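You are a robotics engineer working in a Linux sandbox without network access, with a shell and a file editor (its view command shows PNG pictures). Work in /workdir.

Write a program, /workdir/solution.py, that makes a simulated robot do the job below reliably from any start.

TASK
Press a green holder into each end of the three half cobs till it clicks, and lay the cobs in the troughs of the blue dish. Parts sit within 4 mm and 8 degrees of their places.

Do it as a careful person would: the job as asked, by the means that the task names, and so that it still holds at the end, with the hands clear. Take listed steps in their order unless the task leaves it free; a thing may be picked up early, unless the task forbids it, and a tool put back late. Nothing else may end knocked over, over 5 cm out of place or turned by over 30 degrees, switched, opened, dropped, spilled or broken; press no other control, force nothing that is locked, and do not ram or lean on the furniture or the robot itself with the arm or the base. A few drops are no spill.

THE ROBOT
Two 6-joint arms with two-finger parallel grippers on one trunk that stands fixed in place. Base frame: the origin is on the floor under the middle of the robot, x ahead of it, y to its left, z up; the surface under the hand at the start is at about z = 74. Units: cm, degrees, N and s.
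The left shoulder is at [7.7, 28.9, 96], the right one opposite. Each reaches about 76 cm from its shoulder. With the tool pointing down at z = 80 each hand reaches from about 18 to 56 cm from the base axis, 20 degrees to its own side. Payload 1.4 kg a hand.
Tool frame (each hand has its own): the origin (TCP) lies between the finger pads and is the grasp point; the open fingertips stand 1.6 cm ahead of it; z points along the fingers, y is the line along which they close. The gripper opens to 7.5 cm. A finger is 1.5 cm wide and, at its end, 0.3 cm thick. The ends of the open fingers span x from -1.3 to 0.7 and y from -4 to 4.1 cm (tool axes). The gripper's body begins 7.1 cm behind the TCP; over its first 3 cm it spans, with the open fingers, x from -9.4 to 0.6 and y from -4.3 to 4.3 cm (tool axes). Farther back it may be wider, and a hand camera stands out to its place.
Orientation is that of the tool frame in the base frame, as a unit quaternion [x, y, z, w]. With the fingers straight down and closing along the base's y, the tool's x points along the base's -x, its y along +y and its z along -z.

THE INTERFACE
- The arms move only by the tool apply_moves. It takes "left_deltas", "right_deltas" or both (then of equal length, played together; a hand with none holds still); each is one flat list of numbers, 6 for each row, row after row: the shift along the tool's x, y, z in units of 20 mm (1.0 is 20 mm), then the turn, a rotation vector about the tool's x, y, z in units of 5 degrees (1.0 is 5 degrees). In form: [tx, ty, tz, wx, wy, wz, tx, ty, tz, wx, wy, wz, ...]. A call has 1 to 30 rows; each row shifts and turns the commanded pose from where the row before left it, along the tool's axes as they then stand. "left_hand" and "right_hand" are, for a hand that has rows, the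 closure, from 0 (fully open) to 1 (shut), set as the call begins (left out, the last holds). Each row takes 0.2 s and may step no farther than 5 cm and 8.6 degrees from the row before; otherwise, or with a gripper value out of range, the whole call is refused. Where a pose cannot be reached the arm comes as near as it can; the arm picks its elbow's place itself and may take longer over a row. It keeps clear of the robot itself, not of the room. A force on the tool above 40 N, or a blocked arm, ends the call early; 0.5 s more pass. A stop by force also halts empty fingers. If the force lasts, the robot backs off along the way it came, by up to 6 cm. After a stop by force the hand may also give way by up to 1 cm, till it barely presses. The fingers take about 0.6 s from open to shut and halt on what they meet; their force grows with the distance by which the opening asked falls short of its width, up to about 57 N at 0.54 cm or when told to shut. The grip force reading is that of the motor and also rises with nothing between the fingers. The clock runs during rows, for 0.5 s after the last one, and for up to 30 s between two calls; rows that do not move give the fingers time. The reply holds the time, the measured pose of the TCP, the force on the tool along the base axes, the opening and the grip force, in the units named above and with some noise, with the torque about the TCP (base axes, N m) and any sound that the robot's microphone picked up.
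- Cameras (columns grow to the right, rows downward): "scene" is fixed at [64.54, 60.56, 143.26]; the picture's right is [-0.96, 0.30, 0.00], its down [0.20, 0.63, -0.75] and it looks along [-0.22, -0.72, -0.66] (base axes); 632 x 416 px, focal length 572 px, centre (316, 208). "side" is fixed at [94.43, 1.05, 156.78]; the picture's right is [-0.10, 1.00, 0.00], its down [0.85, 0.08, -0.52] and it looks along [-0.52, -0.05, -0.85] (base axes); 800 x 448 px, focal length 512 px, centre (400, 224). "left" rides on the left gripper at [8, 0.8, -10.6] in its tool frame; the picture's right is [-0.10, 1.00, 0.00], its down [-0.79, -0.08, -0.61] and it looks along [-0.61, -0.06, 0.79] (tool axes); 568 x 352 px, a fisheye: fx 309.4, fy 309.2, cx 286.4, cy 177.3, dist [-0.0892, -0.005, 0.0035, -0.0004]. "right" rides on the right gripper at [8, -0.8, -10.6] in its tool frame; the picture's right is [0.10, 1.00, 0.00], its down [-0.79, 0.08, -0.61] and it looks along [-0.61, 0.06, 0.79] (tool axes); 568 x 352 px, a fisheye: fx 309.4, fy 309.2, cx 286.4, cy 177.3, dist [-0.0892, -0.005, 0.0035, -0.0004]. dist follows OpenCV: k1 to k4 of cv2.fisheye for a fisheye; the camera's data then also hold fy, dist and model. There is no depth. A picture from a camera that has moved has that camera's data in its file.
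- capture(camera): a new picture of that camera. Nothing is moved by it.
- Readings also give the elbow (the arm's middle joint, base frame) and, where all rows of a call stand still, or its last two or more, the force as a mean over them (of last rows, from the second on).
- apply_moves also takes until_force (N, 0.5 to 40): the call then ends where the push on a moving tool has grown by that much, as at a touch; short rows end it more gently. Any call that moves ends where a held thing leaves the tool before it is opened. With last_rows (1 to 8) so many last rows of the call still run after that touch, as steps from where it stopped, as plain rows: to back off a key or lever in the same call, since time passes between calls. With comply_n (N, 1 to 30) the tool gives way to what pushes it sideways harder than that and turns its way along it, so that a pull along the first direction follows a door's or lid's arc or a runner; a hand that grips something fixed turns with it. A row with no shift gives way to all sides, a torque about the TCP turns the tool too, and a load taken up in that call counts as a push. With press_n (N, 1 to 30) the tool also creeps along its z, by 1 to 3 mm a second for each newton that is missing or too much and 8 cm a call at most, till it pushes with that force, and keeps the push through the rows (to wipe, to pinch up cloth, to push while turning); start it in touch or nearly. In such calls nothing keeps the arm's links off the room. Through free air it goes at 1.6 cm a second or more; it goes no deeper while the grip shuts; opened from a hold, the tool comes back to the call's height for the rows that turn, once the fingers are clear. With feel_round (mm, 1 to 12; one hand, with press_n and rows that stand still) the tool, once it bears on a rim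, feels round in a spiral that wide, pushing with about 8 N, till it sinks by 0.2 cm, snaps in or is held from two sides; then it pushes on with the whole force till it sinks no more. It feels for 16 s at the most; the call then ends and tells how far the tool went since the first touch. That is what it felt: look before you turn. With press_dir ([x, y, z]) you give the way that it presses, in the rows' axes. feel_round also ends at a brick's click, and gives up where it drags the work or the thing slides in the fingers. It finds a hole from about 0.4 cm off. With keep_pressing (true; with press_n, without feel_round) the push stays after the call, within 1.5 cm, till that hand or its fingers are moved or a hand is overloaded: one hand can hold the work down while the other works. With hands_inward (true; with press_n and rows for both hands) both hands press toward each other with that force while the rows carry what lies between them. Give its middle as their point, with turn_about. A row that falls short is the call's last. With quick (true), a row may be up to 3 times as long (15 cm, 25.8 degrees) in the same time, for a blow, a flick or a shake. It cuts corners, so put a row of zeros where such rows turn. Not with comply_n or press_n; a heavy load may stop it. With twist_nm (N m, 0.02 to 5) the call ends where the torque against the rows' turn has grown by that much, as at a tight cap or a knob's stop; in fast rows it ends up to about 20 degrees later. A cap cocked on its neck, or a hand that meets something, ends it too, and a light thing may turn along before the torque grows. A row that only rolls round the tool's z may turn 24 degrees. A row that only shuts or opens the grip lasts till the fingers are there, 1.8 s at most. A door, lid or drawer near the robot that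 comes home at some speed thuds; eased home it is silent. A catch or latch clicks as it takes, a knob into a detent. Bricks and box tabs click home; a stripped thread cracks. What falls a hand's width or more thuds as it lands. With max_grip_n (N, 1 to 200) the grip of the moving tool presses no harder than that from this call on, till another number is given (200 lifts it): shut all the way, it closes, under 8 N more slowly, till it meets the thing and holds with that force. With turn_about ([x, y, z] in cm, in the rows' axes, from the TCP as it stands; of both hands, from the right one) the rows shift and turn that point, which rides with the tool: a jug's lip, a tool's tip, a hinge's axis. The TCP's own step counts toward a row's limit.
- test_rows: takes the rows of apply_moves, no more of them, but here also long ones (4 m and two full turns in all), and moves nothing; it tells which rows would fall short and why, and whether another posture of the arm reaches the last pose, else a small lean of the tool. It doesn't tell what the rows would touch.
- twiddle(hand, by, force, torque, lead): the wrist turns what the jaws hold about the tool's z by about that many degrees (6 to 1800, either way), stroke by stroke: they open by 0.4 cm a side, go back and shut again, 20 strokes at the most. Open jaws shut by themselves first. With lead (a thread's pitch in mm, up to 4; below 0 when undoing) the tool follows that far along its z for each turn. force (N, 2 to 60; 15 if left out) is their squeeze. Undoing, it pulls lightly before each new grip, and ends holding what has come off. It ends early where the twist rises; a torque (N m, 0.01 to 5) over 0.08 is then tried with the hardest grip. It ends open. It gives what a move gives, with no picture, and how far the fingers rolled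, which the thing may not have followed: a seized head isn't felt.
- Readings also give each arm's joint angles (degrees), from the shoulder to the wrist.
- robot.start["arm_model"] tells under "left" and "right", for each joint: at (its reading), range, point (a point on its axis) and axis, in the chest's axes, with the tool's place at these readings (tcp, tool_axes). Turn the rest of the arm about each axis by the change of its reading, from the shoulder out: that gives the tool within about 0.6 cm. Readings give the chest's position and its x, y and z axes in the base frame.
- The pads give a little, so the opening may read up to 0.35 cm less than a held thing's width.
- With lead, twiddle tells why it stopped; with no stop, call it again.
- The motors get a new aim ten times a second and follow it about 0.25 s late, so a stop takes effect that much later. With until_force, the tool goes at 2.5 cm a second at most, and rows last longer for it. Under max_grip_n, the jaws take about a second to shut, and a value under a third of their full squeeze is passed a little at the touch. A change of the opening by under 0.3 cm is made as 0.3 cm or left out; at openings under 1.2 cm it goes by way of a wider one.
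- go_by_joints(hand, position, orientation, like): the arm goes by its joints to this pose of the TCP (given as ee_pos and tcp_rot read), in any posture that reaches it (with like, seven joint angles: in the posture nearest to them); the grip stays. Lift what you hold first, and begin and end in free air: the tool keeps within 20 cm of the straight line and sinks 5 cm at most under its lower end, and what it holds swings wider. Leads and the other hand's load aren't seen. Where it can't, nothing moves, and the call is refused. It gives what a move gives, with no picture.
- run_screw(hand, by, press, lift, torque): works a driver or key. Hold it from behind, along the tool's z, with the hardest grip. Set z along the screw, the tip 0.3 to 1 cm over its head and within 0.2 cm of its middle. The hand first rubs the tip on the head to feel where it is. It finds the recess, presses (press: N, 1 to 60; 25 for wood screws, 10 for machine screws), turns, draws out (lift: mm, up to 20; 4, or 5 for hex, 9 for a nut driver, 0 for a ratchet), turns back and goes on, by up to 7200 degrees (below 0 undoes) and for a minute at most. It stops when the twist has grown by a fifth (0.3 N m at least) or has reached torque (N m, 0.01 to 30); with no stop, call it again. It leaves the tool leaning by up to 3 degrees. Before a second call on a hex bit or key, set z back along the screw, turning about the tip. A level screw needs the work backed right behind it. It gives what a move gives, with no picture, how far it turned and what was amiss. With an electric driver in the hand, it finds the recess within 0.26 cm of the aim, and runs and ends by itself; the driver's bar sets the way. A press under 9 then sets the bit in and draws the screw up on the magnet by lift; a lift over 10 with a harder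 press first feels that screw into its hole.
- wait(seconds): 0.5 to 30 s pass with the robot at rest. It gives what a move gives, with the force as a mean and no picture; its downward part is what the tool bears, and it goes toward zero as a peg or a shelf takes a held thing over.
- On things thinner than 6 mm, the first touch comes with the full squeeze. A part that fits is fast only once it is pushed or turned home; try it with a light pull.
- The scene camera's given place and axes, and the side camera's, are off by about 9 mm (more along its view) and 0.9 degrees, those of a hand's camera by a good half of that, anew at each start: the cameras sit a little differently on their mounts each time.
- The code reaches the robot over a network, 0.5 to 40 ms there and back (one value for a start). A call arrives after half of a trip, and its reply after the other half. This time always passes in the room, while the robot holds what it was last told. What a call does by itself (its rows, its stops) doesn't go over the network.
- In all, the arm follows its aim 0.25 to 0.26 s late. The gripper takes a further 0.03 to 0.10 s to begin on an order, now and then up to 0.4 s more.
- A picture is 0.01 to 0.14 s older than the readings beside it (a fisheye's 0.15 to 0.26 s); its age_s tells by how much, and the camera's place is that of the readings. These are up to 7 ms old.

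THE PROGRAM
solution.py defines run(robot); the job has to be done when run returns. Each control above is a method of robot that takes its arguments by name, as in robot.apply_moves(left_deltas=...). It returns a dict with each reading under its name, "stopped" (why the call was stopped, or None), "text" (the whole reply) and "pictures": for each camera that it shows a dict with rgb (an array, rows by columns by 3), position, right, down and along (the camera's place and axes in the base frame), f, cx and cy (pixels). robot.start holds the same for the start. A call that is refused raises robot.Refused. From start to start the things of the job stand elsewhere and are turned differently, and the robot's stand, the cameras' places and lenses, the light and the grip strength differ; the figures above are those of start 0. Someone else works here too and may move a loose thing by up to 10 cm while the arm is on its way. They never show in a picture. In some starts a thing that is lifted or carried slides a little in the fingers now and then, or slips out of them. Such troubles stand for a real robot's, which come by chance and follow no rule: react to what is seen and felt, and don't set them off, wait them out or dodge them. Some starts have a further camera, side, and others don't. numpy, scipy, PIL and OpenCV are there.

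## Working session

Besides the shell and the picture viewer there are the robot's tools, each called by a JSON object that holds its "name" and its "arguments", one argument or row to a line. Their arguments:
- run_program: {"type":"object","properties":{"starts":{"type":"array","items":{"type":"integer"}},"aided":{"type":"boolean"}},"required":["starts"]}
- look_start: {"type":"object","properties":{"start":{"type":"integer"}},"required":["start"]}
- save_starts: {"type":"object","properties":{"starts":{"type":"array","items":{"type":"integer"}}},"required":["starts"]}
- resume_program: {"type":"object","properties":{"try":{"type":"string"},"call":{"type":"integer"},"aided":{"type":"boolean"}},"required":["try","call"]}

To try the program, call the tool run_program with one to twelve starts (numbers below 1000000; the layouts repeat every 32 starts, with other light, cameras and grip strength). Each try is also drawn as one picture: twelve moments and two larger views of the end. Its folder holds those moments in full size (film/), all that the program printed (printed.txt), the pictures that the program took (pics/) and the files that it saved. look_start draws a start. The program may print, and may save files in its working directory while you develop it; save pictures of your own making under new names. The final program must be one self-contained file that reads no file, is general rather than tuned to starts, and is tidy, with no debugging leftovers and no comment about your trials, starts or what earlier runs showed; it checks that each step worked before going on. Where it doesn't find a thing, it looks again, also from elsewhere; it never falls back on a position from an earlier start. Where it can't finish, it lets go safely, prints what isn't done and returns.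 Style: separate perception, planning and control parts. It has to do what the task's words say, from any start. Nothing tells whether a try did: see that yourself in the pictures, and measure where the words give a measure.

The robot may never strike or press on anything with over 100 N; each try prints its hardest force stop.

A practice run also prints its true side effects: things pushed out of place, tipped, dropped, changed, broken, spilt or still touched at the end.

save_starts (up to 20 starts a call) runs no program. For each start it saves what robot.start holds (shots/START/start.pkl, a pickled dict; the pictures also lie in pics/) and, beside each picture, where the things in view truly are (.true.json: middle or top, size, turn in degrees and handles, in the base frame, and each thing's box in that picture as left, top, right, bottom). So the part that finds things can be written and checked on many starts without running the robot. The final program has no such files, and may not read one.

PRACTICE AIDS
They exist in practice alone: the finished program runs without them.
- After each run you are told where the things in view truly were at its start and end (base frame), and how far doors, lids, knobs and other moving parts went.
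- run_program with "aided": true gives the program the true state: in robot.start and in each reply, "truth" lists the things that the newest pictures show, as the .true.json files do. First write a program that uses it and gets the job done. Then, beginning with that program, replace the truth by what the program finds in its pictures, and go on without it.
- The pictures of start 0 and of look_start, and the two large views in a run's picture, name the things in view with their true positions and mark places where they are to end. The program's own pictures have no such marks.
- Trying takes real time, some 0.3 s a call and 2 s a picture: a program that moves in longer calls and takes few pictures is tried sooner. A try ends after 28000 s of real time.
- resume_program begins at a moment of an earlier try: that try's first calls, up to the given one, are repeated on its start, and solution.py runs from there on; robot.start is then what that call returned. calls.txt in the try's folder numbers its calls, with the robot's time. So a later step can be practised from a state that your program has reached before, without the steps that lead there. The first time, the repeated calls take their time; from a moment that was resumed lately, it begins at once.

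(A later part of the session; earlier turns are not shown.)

View /tmp/m.png

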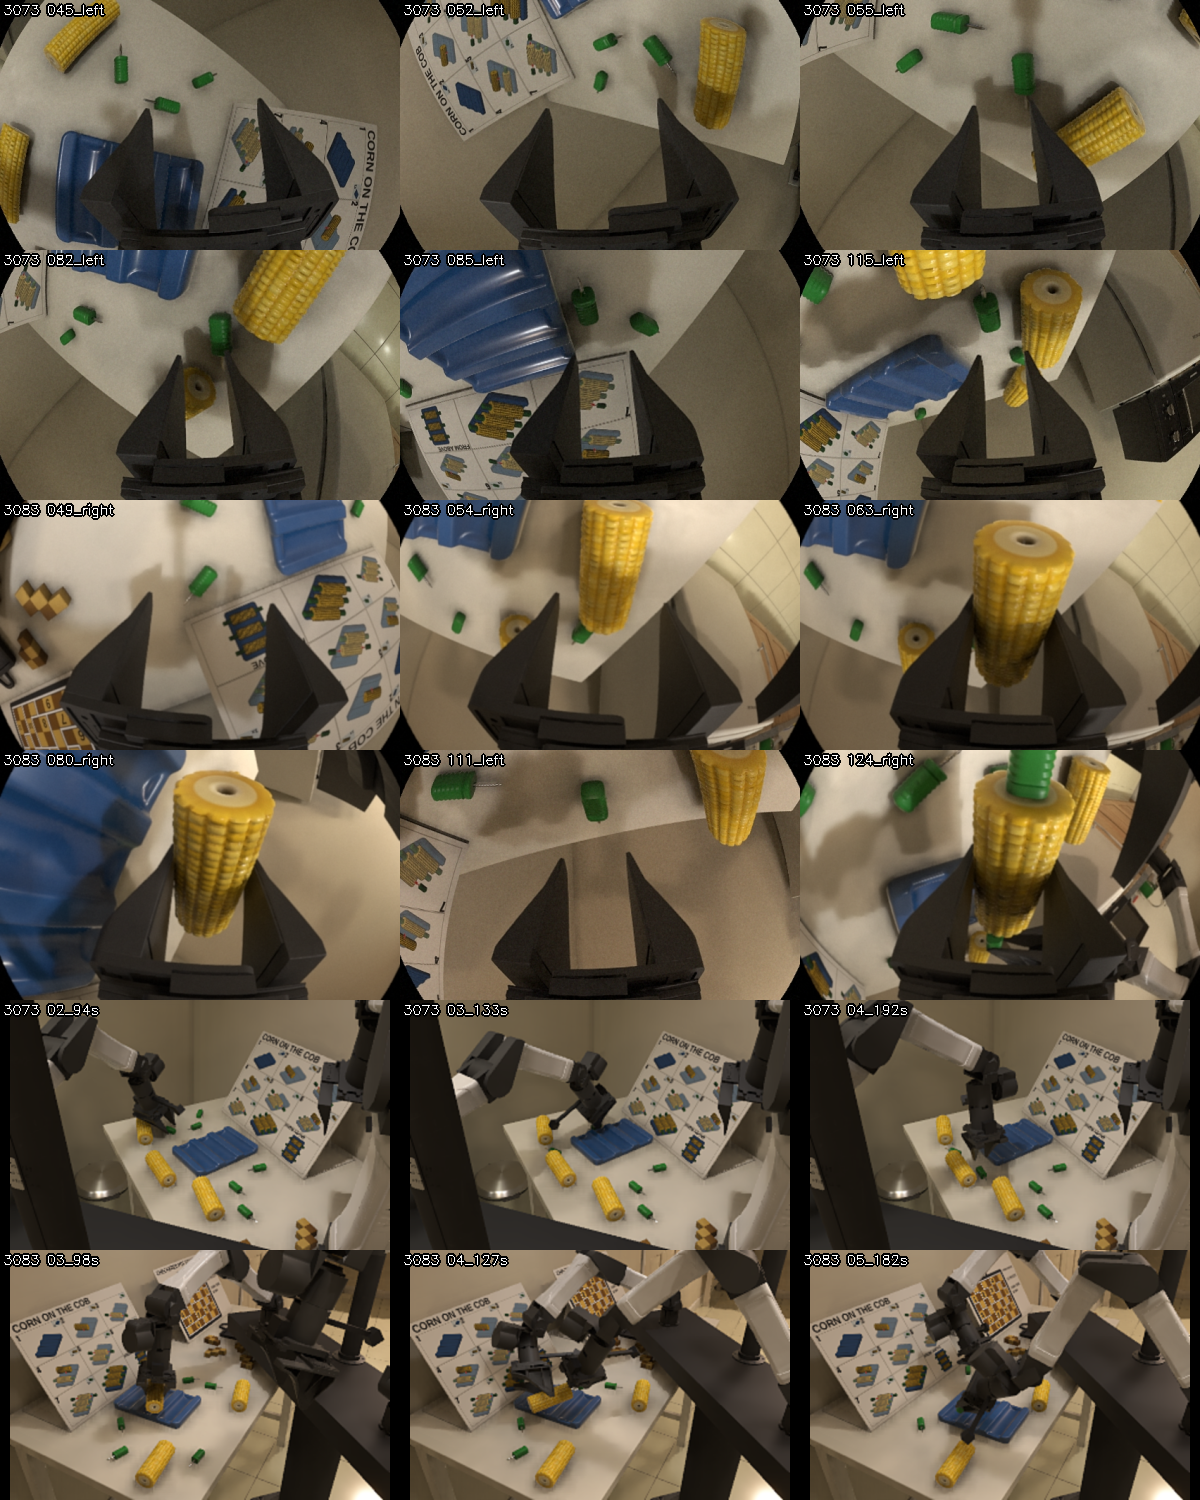

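{"name": "run_program", "arguments": {
  "starts": [3084,3085,3086,3087,3088,3089,3090,3091,3092,3093],
  "aided": false
}}

```text
start 3084: the program ran to its end; ended at 777 s after 473 calls; force stops 0; side effects: none; picture: runs/047_start3084/film.png
truly, at the start (base frame, cm): corn dish middle [49.4, -7.0, 75.0], turned -134.0 degrees; half corn cob middle [50.9, 13.8, 76.2], turned -109.0 degrees; half corn cob middle [38.3, 6.4, 76.2], turned -144.0 degrees; half corn cob middle [26.4, -8.4, 76.2], turned -30.0 degrees; corn holder middle [65.1, 10.3, 74.9], turned -136.0 degrees; corn holder middle [58.0, 8.1, 74.9], turned -46.0 degrees; corn holder middle [68.8, 5.9, 74.9], turned -177.0 degrees; corn holder middle [36.4, -14.6, 74.9], turned -6.0 degrees; corn holder middle [25.0, -19.1, 74.9], turned 30.0 degrees; corn holder middle [43.7, -23.0, 74.9], turned 30.0 degrees; zigzag bamboo piece middle [24.3, -33.4, 75.0], turned -133.0 degrees; crooked bamboo piece middle [16.1, -24.0, 75.0], turned -45.0 degrees; leaflet middle [63.9, -24.5, 87.3], turned -135.0 degrees; tee bamboo piece middle [13.4, -35.8, 75.0], turned -47.0 degrees; thick bamboo piece middle [21.6, -43.9, 75.0], turned 41.0 degrees
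truly, at the end (base frame, cm): corn dish middle [49.4, -7.0, 75.0], turned -134.0 degrees; half corn cob middle [44.7, -2.3, 76.9], turned 46.0 degrees; half corn cob middle [54.2, -11.5, 76.9], turned -135.0 degrees; half corn cob middle [49.5, -7.0, 76.9], turned -135.0 degrees; corn holder middle [53.9, -2.6, 76.9], turned -45.0 degrees; corn holder middle [45.1, -11.4, 76.9], turned -45.0 degrees; corn holder middle [49.1, 2.1, 76.9], turned -44.0 degrees; corn holder middle [49.8, -15.9, 76.9], turned -45.0 degrees; corn holder middle [58.6, -7.1, 76.9], turned -45.0 degrees; corn holder middle [40.4, -6.8, 76.9], turned 136.0 degrees; zigzag bamboo piece middle [24.3, -33.4, 75.0], turned -133.0 degrees; crooked bamboo piece middle [16.1, -24.0, 75.0], turned -45.0 degrees; thick bamboo piece middle [21.6, -43.9, 75.0], turned 41.0 degrees; tee bamboo piece middle [13.4, -35.8, 75.0], turned -47.0 degrees; leaflet middle [63.9, -24.5, 87.3], turned -135.0 degrees; leaflet middle [23.1, -66.9, 87.3], turned -135.0 degrees
Trouble: something is in the way of the left hand
Done.

start 3085: the program ran to its end; ended at 793 s after 456 calls; force stops 0; side effects: none; picture: runs/047_start3085/film.png
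truly, at the start (base frame, cm): corn dish middle [38.0, 39.7, 75.0], turned -92.0 degrees; half corn cob middle [24.4, 60.1, 76.2], turned 179.0 degrees; half corn cob middle [21.4, 48.3, 76.2], turned -73.0 degrees; half corn cob middle [25.5, 24.1, 76.2], turned 73.0 degrees; corn holder middle [36.4, 63.1, 74.9], turned -41.0 degrees; corn holder middle [38.8, 53.5, 74.9], turned -53.0 degrees; corn holder middle [49.2, 62.3, 74.9], turned -123.0 degrees; corn holder middle [39.5, 26.5, 74.9], turned 25.0 degrees; corn holder middle [40.1, 12.9, 74.9], turned 57.0 degrees; corn holder middle [46.9, 23.7, 74.9], turned 76.0 degrees; crooked bamboo piece middle [28.3, 4.4, 75.0], turned 0.0 degrees; hooked bamboo piece middle [24.3, -4.5, 75.0], turned -86.0 degrees; tee bamboo piece middle [34.8, -5.8, 75.0], turned -2.0 degrees; zigzag bamboo piece middle [40.8, 3.5, 75.0], turned -88.0 degrees; long bamboo piece middle [27.1, -14.8, 75.0], turned -87.0 degrees; thick bamboo piece middle [46.3, -5.8, 75.0], turned 86.0 degrees
truly, at the end (base frame, cm): corn dish middle [38.0, 39.7, 75.0], turned -92.0 degrees; half corn cob middle [31.5, 40.0, 76.9], turned -92.0 degrees; half corn cob middle [37.9, 39.8, 76.9], turned -91.0 degrees; half corn cob middle [44.5, 39.4, 76.9], turned -92.0 degrees; corn holder middle [31.7, 46.2, 76.9], turned 178.0 degrees; corn holder middle [37.8, 33.6, 76.9], turned 179.0 degrees; corn holder middle [31.3, 33.8, 76.9], turned 178.0 degrees; corn holder middle [44.3, 33.2, 76.9], turned 178.0 degrees; corn holder middle [44.7, 45.7, 76.9], turned -2.0 degrees; corn holder middle [38.1, 46.0, 76.9], turned 179.0 degrees; stepped bamboo piece middle [33.8, -36.2, 75.0], turned -93.0 degrees; square bamboo piece middle [26.0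, -28.2, 75.0], turned -82.0 degrees; iron frame middle [41.5, -21.0, 74.9], turned -90.0 degrees; notched bamboo piece middle [45.8, -36.2, 75.0], turned 3.0 degrees; long bamboo piece middle [27.1, -14.8, 75.0], turned -87.0 degrees; leaflet middle [61.7, 33.7, 87.3], turned -91.0 degrees
Done.

start 3086: the program ran to its end; ended at 846 s after 531 calls; force stops 0; side effects: none; picture: runs/047_start3086/film.png
truly, at the start (base frame, cm): corn dish middle [50.1, 35.7, 75.0], turned -86.0 degrees; half corn cob middle [34.1, 53.4, 76.2], turned -107.0 degrees; half corn cob middle [32.2, 32.5, 76.2], turned -100.0 degrees; half corn cob middle [33.6, 14.0, 76.2], turned -36.0 degrees; corn holder middle [42.8, 56.0, 74.9], turned -46.0 degrees; corn holder middle [49.5, 47.9, 74.9], turned -14.0 degrees; corn holder middle [52.4, 56.5, 74.9], turned -136.0 degrees; corn holder middle [44.9, 22.8, 74.9], turned -4.0 degrees; corn holder middle [56.1, 7.2, 74.9], turned 92.0 degrees; corn holder middle [55.3, 16.6, 74.9], turned 130.0 degrees; crooked bamboo piece middle [38.3, -0.6, 75.0], turned 0.0 degrees; hooked bamboo piece middle [34.3, -9.5, 75.0], turned -86.0 degrees; tee bamboo piece middle [44.8, -10.8, 75.0], turned -2.0 degrees; long bamboo piece middle [37.1, -19.8, 75.0], turned -87.0 degrees; zigzag bamboo piece middle [50.8, -1.5, 75.0], turned -88.0 degrees; thick bamboo piece middle [56.3, -10.8, 75.0], turned 86.0 degrees
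truly, at the end (base frame, cm): corn dish middle [50.1, 35.7, 75.0], turned -86.0 degrees; half corn cob middle [56.7, 36.2, 77.0], turned -86.0 degrees; half corn cob middle [43.4, 35.5, 77.0], turned 94.0 degrees; half corn cob middle [50.1, 35.6, 76.9], turned 94.0 degrees; corn holder middle [43.0, 41.7, 76.9], turned 4.0 degrees; corn holder middle [57.2, 30.0, 77.0], turned -176.0 degrees; corn holder middle [43.8, 29.3, 76.9], turned 4.0 degrees; corn holder middle [50.6, 29.4, 76.9], turned -176.0 degrees; corn holder middle [49.7, 41.8, 76.9], turned -176.0 degrees; corn holder middle [56.3, 42.4, 77.0], turned -176.0 degrees; square bamboo piece middle [36.0, -33.2, 75.0], turned -82.0 degrees; long bamboo piece middle [37.1, -19.8, 75.0], turned -87.0 degrees; stepped bamboo piece middle [43.8, -41.2, 75.0], turned -93.0 degrees; iron frame middle [51.5, -26.0, 74.9], turned -90.0 degrees; hooked bamboo piece middle [34.3, -9.5, 75.0], turned -86.0 degrees; tee bamboo piece middle [44.8, -10.8, 75.0], turned -2.0 degrees
Trouble: stopped in row 1 (left hand): the held thing left the tool; the commanded pose is now the measured one
Done.

start 3087: the program ran to its end; ended at 1002 s after 580 calls; force stops 0; side effects: none; picture: runs/047_start3087/film.png
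truly, at the start (base frame, cm): corn dish middle [59.2, -6.0, 75.0], turned -133.0 degrees; half corn cob middle [60.4, 19.6, 76.2], turned -141.0 degrees; half corn cob middle [49.4, 8.8, 76.2], turned -150.0 degrees; half corn cob middle [33.0, -11.2, 76.2], turned -179.0 degrees; corn holder middle [73.2, 11.7, 74.9], turned -86.0 degrees; corn holder middle [66.0, 9.5, 74.9], turned -38.0 degrees; corn holder middle [72.9, -0.3, 74.9], turned -130.0 degrees; corn holder middle [42.3, -8.1, 74.9], turned -33.0 degrees; corn holder middle [42.8, -18.9, 74.9], turned 34.0 degrees; corn holder middle [53.4, -22.8, 74.9], turned 57.0 degrees; crooked bamboo piece middle [26.7, -20.4, 75.0], turned -45.0 degrees; zigzag bamboo piece middle [34.9, -29.9, 75.0], turned -133.0 degrees; hooked bamboo piece middle [17.5, -23.9, 75.0], turned -131.0 degrees; tee bamboo piece middle [24.0, -32.2, 75.0], turned -47.0 degrees; thick bamboo piece middle [32.2, -40.4, 75.0], turned 41.0 degrees; long bamboo piece middle [12.2, -33.2, 75.0], turned -132.0 degrees
truly, at the end (base frame, cm): corn dish middle [59.2, -6.0, 75.0], turned -133.0 degrees; half corn cob middle [64.2, -10.4, 77.0], turned -133.0 degrees; half corn cob middle [54.4, -1.4, 76.9], turned -134.0 degrees; half corn cob middle [59.4, -5.9, 77.0], turned -133.0 degrees; corn holder middle [55.2, -10.4, 77.0], turned -43.0 degrees; corn holder middle [63.6, -1.3, 77.0], turned -43.0 degrees; corn holder middle [68.4, -5.8, 76.9], turned -43.0 degrees; corn holder middle [58.7, 3.1, 76.9], turned -44.0 degrees; corn holder middle [50.1, -5.9, 76.9], turned -44.0 degrees; corn holder middle [60.0, -15.0, 76.9], turned -43.0 degrees; zigzag bamboo piece middle [34.9, -29.9, 75.0], turned -133.0 degrees; tee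 bamboo piece middle [24.0, -32.2, 75.0], turned -47.0 degrees; crooked bamboo piece middle [26.7, -20.4, 75.0], turned -45.0 degrees; thick bamboo piece middle [32.2, -40.4, 75.0], turned 41.0 degrees; hooked bamboo piece middle [17.5, -23.9, 75.0], turned -131.0 degrees; long bamboo piece middle [12.2, -33.2, 75.0], turned -132.0 degrees
Trouble: a holder is not where it was
Done.

start 3088: the program ran to its end; ended at 710 s after 448 calls; force stops 0; side effects: none; picture: runs/047_start3088/film.png
truly, at the start (base frame, cm): corn dish middle [48.4, -10.1, 75.0], turned -134.0 degrees; half corn cob middle [48.5, 14.7, 76.2], turned -124.0 degrees; half corn cob middle [39.8, 4.5, 76.2], turned -134.0 degrees; half corn cob middle [29.0, -4.8, 76.2], turned -112.0 degrees; corn holder middle [56.2, 12.2, 74.9], turned -124.0 degrees; corn holder middle [58.2, 0.1, 74.9], turned -95.0 degrees; corn holder middle [70.7, 2.2, 74.9], turned -179.0 degrees; corn holder middle [38.2, -17.8, 74.9], turned 23.0 degrees; corn holder middle [34.9, -14.7, 74.9], turned 45.0 degrees; corn holder middle [41.2, -26.9, 74.9], turned 48.0 degrees; crooked bamboo piece middle [16.1, -24.0, 75.0], turned -45.0 degrees; zigzag bamboo piece middle [24.3, -33.4, 75.0], turned -133.0 degrees; tee bamboo piece middle [13.4, -35.8, 75.0], turned -47.0 degrees; leaflet middle [65.5, -24.5, 87.3], turned -135.0 degrees; thick bamboo piece middle [21.6, -43.9, 75.0], turned 41.0 degrees
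truly, at the end (base frame, cm): corn dish middle [48.4, -10.1, 75.0], turned -134.0 degrees; half corn cob middle [43.7, -5.6, 77.0], turned -134.0 degrees; half corn cob middle [53.2, -14.8, 76.9], turned -134.0 degrees; half corn cob middle [48.5, -10.2, 76.9], turned -134.0 degrees; corn holder middle [57.5, -10.3, 76.9], turned -44.0 degrees; corn holder middle [52.8, -5.7, 76.9], turned 136.0 degrees; corn holder middle [48.1, -1.2, 77.0], turned -44.0 degrees; corn holder middle [44.2, -14.6, 76.9], turned -44.0 degrees; corn holder middle [48.9, -19.2, 76.9], turned -44.0 degrees; corn holder middle [39.4, -10.1, 77.0], turned 136.0 degrees; zigzag bamboo piece middle [24.3, -33.4, 75.0], turned -133.0 degrees; thick bamboo piece middle [21.6, -43.9, 75.0], turned 41.0 degrees; crooked bamboo piece middle [16.1, -24.0, 75.0], turned -45.0 degrees; tee bamboo piece middle [13.4, -35.8, 75.0], turned -47.0 degrees; leaflet middle [65.5, -24.5, 87.3], turned -135.0 degrees; leaflet middle [23.1, -66.9, 87.3], turned -135.0 degrees
Done.

start 3089: the program ran to its end; ended at 813 s after 507 calls; force stops 0; side effects: none; picture: runs/047_start3089/film.png
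truly, at the start (base frame, cm): corn dish middle [52.4, -4.8, 75.0], turned -145.0 degrees; half corn cob middle [54.9, 22.2, 76.2], turned 17.0 degrees; half corn cob middle [41.4, 7.7, 76.2], turned -126.0 degrees; half corn cob middle [26.5, -6.3, 76.2], turned -149.0 degrees; corn holder middle [62.9, 16.7, 74.9], turned -95.0 degrees; corn holder middle [63.3, 3.9, 74.9], turned -38.0 degrees; corn holder middle [74.4, 8.6, 74.9], turned -163.0 degrees; corn holder middle [37.3, -9.4, 74.9], turned 10.0 degrees; corn holder middle [39.9, -28.9, 74.9], turned 30.0 degrees; corn holder middle [40.1, -20.4, 74.9], turned 58.0 degrees; crooked bamboo piece middle [19.6, -20.4, 75.0], turned -45.0 degrees; zigzag bamboo piece middle [27.8, -29.9, 75.0], turned -133.0 degrees; tee bamboo piece middle [17.0, -32.2, 75.0], turned -47.0 degrees; thick bamboo piece middle [25.1, -40.4, 75.0], turned 41.0 degrees; leaflet middle [69.1, -21.0, 87.3], turned -135.0 degrees; iron frame middle [11.0, -47.7, 74.9], turned -135.0 degrees
truly, at the end (base frame, cm): corn dish middle [52.4, -4.8, 75.0], turned -145.0 degrees; half corn cob middle [52.4, -4.8, 76.9], turned 36.0 degrees; half corn cob middle [56.1, -10.2, 76.9], turned -145.0 degrees; half corn cob middle [48.5, 0.6, 76.9], turned 35.0 degrees; corn holder middle [47.4, -8.4, 76.9], turned -54.0 degrees; corn holder middle [53.6, 4.1, 76.9], turned -55.0 degrees; corn holder middle [57.5, -1.1, 76.9], turned 126.0 degrees; corn holder middle [61.2, -6.7, 76.9], turned -55.0 degrees; corn holder middle [43.4, -2.9, 76.9], turned 125.0 degrees; corn holder middle [51.0, -13.8, 76.9], turned -55.0 degrees; zigzag bamboo piece middle [27.8, -29.9, 75.0], turned -133.0 degrees; thick bamboo piece middle [25.1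, -40.4, 75.0], turned 41.0 degrees; crooked bamboo piece middle [19.6, -20.4, 75.0], turned -45.0 degrees; tee bamboo piece middle [17.0, -32.2, 75.0], turned -47.0 degrees; iron frame middle [11.0, -47.7, 74.9], turned -135.0 degrees; leaflet middle [26.6, -63.4, 87.3], turned -135.0 degrees
Trouble: stopped in row 9 (left hand): the held thing left the tool; the commanded pose is now the measured one
Done.

start 3090: the program ran to its end; ended at 786 s after 464 calls; force stops 0; side effects: none; picture: runs/047_start3090/film.png
truly, at the start (base frame, cm): corn dish middle [46.1, 32.8, 75.0], turned -92.0 degrees; half corn cob middle [29.3, 55.7, 76.2], turned 118.0 degrees; half corn cob middle [26.0, 41.6, 76.2], turned -95.0 degrees; half corn cob middle [29.8, 12.3, 76.2], turned 12.0 degrees; corn holder middle [39.3, 56.7, 74.9], turned -82.0 degrees; corn holder middle [46.9, 44.4, 74.9], turned -16.0 degrees; corn holder middle [54.9, 58.2, 74.9], turned -72.0 degrees; corn holder middle [29.0, 25.3, 74.9], turned 20.0 degrees; corn holder middle [40.9, 10.6, 74.9], turned 89.0 degrees; corn holder middle [51.9, 12.2, 74.9], turned 114.0 degrees; crooked bamboo piece middle [33.3, -0.6, 75.0], turned 0.0 degrees; hooked bamboo piece middle [29.3, -9.5, 75.0], turned -86.0 degrees; tee bamboo piece middle [39.8, -10.8, 75.0], turned -2.0 degrees; zigzag bamboo piece middle [45.8, -1.5, 75.0], turned -88.0 degrees; long bamboo piece middle [32.1, -19.8, 75.0], turned -87.0 degrees; thick bamboo piece middle [51.3, -10.8, 75.0], turned 86.0 degrees
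truly, at the end (base frame, cm): corn dish middle [46.1, 32.8, 75.0], turned -92.0 degrees; half corn cob middle [46.1, 32.8, 76.9], turned -92.0 degrees; half corn cob middle [52.7, 32.6, 76.9], turned 88.0 degrees; half corn cob middle [39.6, 32.7, 76.9], turned -92.0 degrees; corn holder middle [39.8, 38.9, 76.9], turned -2.0 degrees; corn holder middle [46.3, 39.0, 76.9], turned -2.0 degrees; corn holder middle [39.4, 26.5, 76.9], turned 178.0 degrees; corn holder middle [52.9, 38.8, 76.9], turned -2.0 degrees; corn holder middle [52.4, 26.4, 76.9], turned -2.0 degrees; corn holder middle [45.9, 26.6, 76.9], turned -2.0 degrees; square bamboo piece middle [31.0, -33.2, 75.0], turned -82.0 degrees; long bamboo piece middle [32.1, -19.8, 75.0], turned -87.0 degrees; stepped bamboo piece middle [38.8, -41.2, 75.0], turned -93.0 degrees; iron frame middle [46.5, -26.0, 74.9], turned -90.0 degrees; tee bamboo piece middle [39.8, -10.8, 75.0], turned -2.0 degrees; notched bamboo piece middle [50.8, -41.2, 75.0], turned 3.0 degrees
Done.

start 3091: the program ran to its end; ended at 828 s after 489 calls; force stops 0; side effects: none; picture: runs/047_start3091/film.png
truly, at the start (base frame, cm): corn dish middle [54.2, -3.1, 75.0], turned -136.0 degrees; half corn cob middle [55.1, 21.7, 76.2], turned 70.0 degrees; half corn cob middle [39.2, 6.5, 76.2], turned -160.0 degrees; half corn cob middle [28.7, -6.1, 76.2], turned 92.0 degrees; corn holder middle [62.9, 15.5, 74.9], turned -105.0 degrees; corn holder middle [66.9, -0.7, 74.9], turned -58.0 degrees; corn holder middle [76.2, 6.3, 74.9], turned -170.0 degrees; corn holder middle [41.6, -13.6, 74.9], turned -51.0 degrees; corn holder middle [35.7, -25.4, 74.9], turned 31.0 degrees; corn holder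 middle [48.4, -21.2, 74.9], turned 81.0 degrees; crooked bamboo piece middle [19.6, -20.4, 75.0], turned -45.0 degrees; zigzag bamboo piece middle [27.8, -29.9, 75.0], turned -133.0 degrees; tee bamboo piece middle [17.0, -32.2, 75.0], turned -47.0 degrees; thick bamboo piece middle [25.1, -40.4, 75.0], turned 41.0 degrees; leaflet middle [69.1, -21.0, 87.3], turned -135.0 degrees
truly, at the end (base frame, cm): corn dish middle [54.2, -3.1, 75.0], turned -136.0 degrees; half corn cob middle [54.2, -3.1, 76.9], turned -136.0 degrees; half corn cob middle [58.8, -7.8, 76.9], turned -136.0 degrees; half corn cob middle [49.6, 1.7, 77.0], turned -136.0 degrees; corn holder middle [54.4, -12.1, 76.9], turned -46.0 degrees; corn holder middle [63.3, -3.5, 76.9], turned 134.0 degrees; corn holder middle [58.7, 1.3, 76.9], turned 134.0 degrees; corn holder middle [45.1, -2.6, 77.0], turned 134.0 degrees; corn holder middle [49.8, -7.4, 76.9], turned -46.0 degrees; corn holder middle [54.0, 6.1, 77.0], turned -46.0 degrees; zigzag bamboo piece middle [27.8, -29.9, 75.0], turned -133.0 degrees; thick bamboo piece middle [25.1, -40.4, 75.0], turned 41.0 degrees; tee bamboo piece middle [17.0, -32.2, 75.0], turned -47.0 degrees; crooked bamboo piece middle [19.6, -20.4, 75.0], turned -45.0 degrees; leaflet middle [26.6, -63.4, 87.3], turned -135.0 degrees; iron frame middle [11.0, -47.7, 74.9], turned -135.0 degrees
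Trouble: stopped in row 9 (right hand): the held thing left the tool; the commanded pose is now the measured one
Done.

start 3092: the program ran to its end; ended at 1027 s after 670 calls; force stops 0; side effects: none; picture: runs/047_start3092/film.png
truly, at the start (base frame, cm): corn dish middle [61.6, 6.3, 75.0], turned -137.0 degrees; half corn cob middle [56.0, 25.5, 76.2], turned -104.0 degrees; half corn cob middle [45.1, 14.9, 76.2], turned -144.0 degrees; half corn cob middle [34.8, -0.4, 76.2], turned 25.0 degrees; corn holder middle [69.4, 24.3, 74.9], turned -112.0 degrees; corn holder middle [68.7, 14.3, 74.9], turned -39.0 degrees; corn holder middle [74.4, 18.9, 74.9], turned -167.0 degrees; corn holder middle [55.6, -9.5, 74.9], turned -18.0 degrees; corn holder middle [48.8, -6.7, 74.9], turned 48.0 degrees; corn holder middle [45.5, -16.1, 74.9], turned 46.0 degrees; leaflet middle [33.7, -56.3, 87.3], turned -135.0 degrees; thick bamboo piece middle [32.2, -33.3, 75.0], turned 41.0 degrees; iron frame middle [18.0, -40.7, 74.9], turned -135.0 degrees; tee bamboo piece middle [24.0, -25.2, 75.0], turned -47.0 degrees; zigzag bamboo piece middle [34.9, -22.8, 75.0], turned -133.0 degrees; notched bamboo piece middle [10.3, -54.4, 75.0], turned -42.0 degrees
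truly, at the end (base frame, cm): corn dish middle [61.5, 6.3, 75.0], turned -137.0 degrees; half corn cob middle [66.0, 1.5, 76.9], turned -137.0 degrees; half corn cob middle [57.2, 11.1, 77.0], turned -137.0 degrees; half corn cob middle [61.6, 6.3, 76.9], turned 43.0 degrees; corn holder middle [61.5, -2.8, 76.9], turned -47.0 degrees; corn holder middle [70.5, 5.8, 76.9], turned -47.0 degrees; corn holder middle [57.0, 2.0, 76.9], turned -47.0 degrees; corn holder middle [66.2, 10.5, 76.9], turned -47.0 degrees; corn holder middle [52.6, 6.9, 77.0], turned 133.0 degrees; corn holder middle [61.7, 15.3, 77.0], turned -47.0 degrees; thick bamboo piece middle [32.2, -33.3, 75.0], turned 41.0 degrees; zigzag bamboo piece middle [34.9, -22.8, 75.0], turned -133.0 degrees; tee bamboo piece middle [24.0, -25.2, 75.0], turned -47.0 degrees; crooked bamboo piece middle [26.7, -13.4, 75.0], turned -45.0 degrees; iron frame middle [18.0, -40.7, 74.9], turned -135.0 degrees; leaflet middle [33.7, -56.3, 87.3], turned -135.0 degrees
Trouble: stopped in row 16 (left hand): the held thing left the tool; the commanded pose is now the measured one
Done.

start 3093: the program ran to its end; ended at 712 s after 446 calls; force stops 0; side effects: none; picture: runs/047_start3093/film.png
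truly, at the start (base frame, cm): corn dish middle [51.6, -3.7, 75.0], turned -133.0 degrees; half corn cob middle [55.4, 21.2, 76.2], turned 6.0 degrees; half corn cob middle [38.4, 6.5, 76.2], turned -135.0 degrees; half corn cob middle [28.6, -6.1, 76.2], turned -136.0 degrees; corn holder middle [69.5, 13.8, 74.9], turned -112.0 degrees; corn holder middle [57.7, 8.7, 74.9], turned -41.0 degrees; corn holder middle [65.1, 4.0, 74.9], turned -156.0 degrees; corn holder middle [47.7, -16.2, 74.9], turned -34.0 degrees; corn holder middle [35.4, -11.4, 74.9], turned 17.0 degrees; corn holder middle [39.1, -18.8, 74.9], turned 29.0 degrees; crooked bamboo piece middle [19.6, -20.4, 75.0], turned -45.0 degrees; zigzag bamboo piece middle [27.8, -29.9, 75.0], turned -133.0 degrees; hooked bamboo piece middle [10.5, -23.9, 75.0], turned -131.0 degrees; tee bamboo piece middle [17.0, -32.2, 75.0], turned -47.0 degrees; thick bamboo piece middle [25.1, -40.4, 75.0], turned 41.0 degrees
truly, at the end (base frame, cm): corn dish middle [51.6, -3.7, 75.0], turned -133.0 degrees; half corn cob middle [46.8, 1.0, 76.9], turned 47.0 degrees; half corn cob middle [51.7, -3.6, 76.9], turned -133.0 degrees; half corn cob middle [56.5, -8.3, 77.0], turned -133.0 degrees; corn holder middle [52.2, -12.8, 77.0], turned -43.0 degrees; corn holder middle [56.0, 0.9, 76.9], turned -43.0 degrees; corn holder middle [42.6, -3.5, 76.9], turned 137.0 degrees; corn holder middle [51.1, 5.5, 76.9], turned -43.0 degrees; corn holder middle [47.5, -8.2, 76.9], turned -43.0 degrees; corn holder middle [60.8, -3.8, 77.0], turned -43.0 degrees; zigzag bamboo piece middle [27.8, -29.9, 75.0], turned -133.0 degrees; thick bamboo piece middle [25.1, -40.4, 75.0], turned 41.0 degrees; tee bamboo piece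 middle [17.0, -32.2, 75.0], turned -47.0 degrees; crooked bamboo piece middle [19.6, -20.4, 75.0], turned -45.0 degrees; hooked bamboo piece middle [10.5, -23.9, 75.0], turned -131.0 degrees; leaflet middle [26.6, -63.4, 87.3], turned -135.0 degrees
Done.
```

```bash
cd /workdir && md5sum solution.py src/final_run046.py && cat > /tmp/m47.txt <<'EOF'
3084|49.4 -7.0 -134|44.7 -2.3 46 54.2 -11.5 -135 49.5 -7.0 -135|53.9 -2.6 45.1 -11.4 49.1 2.1 49.8 -15.9 58.6 -7.1 40.4 -6.8
3085|38.0 39.7 -92|31.5 40.0 -92 37.9 39.8 -91 44.5 39.4 -92|31.7 46.2 37.8 33.6 31.3 33.8 44.3 33.2 44.7 45.7 38.1 46.0
3086|50.1 35.7 -86|56.7 36.2 -86 43.4 35.5 94 50.1 35.6 94|43.0 41.7 57.2 30.0 43.8 29.3 50.6 29.4 49.7 41.8 56.3 42.4
3087|59.2 -6.0 -133|64.2 -10.4 -133 54.4 -1.4 -134 59.4 -5.9 -133|55.2 -10.4 63.6 -1.3 68.4 -5.8 58.7 3.1 50.1 -5.9 60.0 -15.0
3088|48.4 -10.1 -134|43.7 -5.6 -134 53.2 -14.8 -134 48.5 -10.2 -134|57.5 -10.3 52.8 -5.7 48.1 -1.2 44.2 -14.6 48.9 -19.2 39.4 -10.1
3089|52.4 -4.8 -145|52.4 -4.8 36 56.1 -10.2 -145 48.5 0.6 35|47.4 -8.4 53.6 4.1 57.5 -1.1 61.2 -6.7 43.4 -2.9 51.0 -13.8
3090|46.1 32.8 -92|46.1 32.8 -92 52.7 32.6 88 39.6 32.7 -92|39.8 38.9 46.3 39.0 39.4 26.5 52.9 38.8 52.4 26.4 45.9 26.6
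3091|54.2 -3.1 -136|54.2 -3.1 -136 58.8 -7.8 -136 49.6 1.7 -136|54.4 -12.1 63.3 -3.5 58.7 1.3 45.1 -2.6 49.8 -7.4 54.0 6.1
3092|61.5 6.3 -137|66.0 1.5 -137 57.2 11.1 -137 61.6 6.3 43|61.5 -2.8 70.5 5.8 57.0 2.0 66.2 10.5 52.6 6.9 61.7 15.3
3093|51.6 -3.7 -133|46.8 1.0 47 51.7 -3.6 -133 56.5 -8.3 -133|52.2 -12.8 56.0 0.9 42.6 -3.5 51.1 5.5 47.5 -8.2 60.8 -3.8
EOF
python3 tools/measure.py < /tmp/m47.txt; echo; cat tools/measure.py
```

```text
80b1da54639424a131f4481cc889294a  solution.py
80b1da54639424a131f4481cc889294a  src/final_run046.py
3084 OK  cobs [0.15 0.1  0.1 ] angle 1.0 holders 0.11
3085 OK  cobs [0.08 0.14 0.08] angle 1.0 holders 0.11
3086 OK  cobs [0.08 0.31 0.1 ] angle 0.0 holders 0.07
3087 OK  cobs [0.22 0.13 0.22] angle 1.0 holders 0.07
3088 OK  cobs [0.05 0.17 0.14] angle 0.0 holders 0.11
3089 OK  cobs [0.   0.07 0.15] angle 1.0 holders 0.10
3090 OK  cobs [0.   0.06 0.33] angle 0.0 holders 0.08
3091 OK  cobs [0.   0.05 0.1 ] angle 0.0 holders 0.11
3092 OK  cobs [0.03 0.17 0.1 ] angle 0.0 holders 0.10
3093 OK  cobs [0.23 0.14 0.17] angle 0.0 holders 0.08

"""stdin lines: start | dish x y yaw | 3 cobs x y yaw | 6 holders x y"""
import sys,numpy as np
for l in sys.stdin:
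    n,d,c,h=[np.array(p.split(),float) for p in l.split('|')];c=c.reshape(3,3);h=h.reshape(-1,2)
    a=np.radians(d[2]);R=np.array([[np.cos(a),np.sin(a)],[-np.sin(a),np.cos(a)]]);L=(c[:,:2]-d[:2])@R.T;k=np.round(L[:,1]/6.55);L[:,1]-=6.55*k
    ang=abs((c[:,2]-d[2]+90)%180-90);e=np.linalg.norm(L,axis=1)
    seats=np.concatenate([c[:,:2]+s*6.2*np.c_[np.cos(np.radians(c[:,2])),np.sin(np.radians(c[:,2]))] for s in(-1,1)])
    he=np.linalg.norm(seats[:,None]-h,axis=-1).min(1).max() if len(h) else 0
    print(int(n[0]),'OK ' if sorted(k)==[-1,0,1] and e.max()<.4 and ang.max()<8 and he<.4 else 'BAD','cobs',e.round(2),'angle',ang.max(),'holders %.2f'%he)
```

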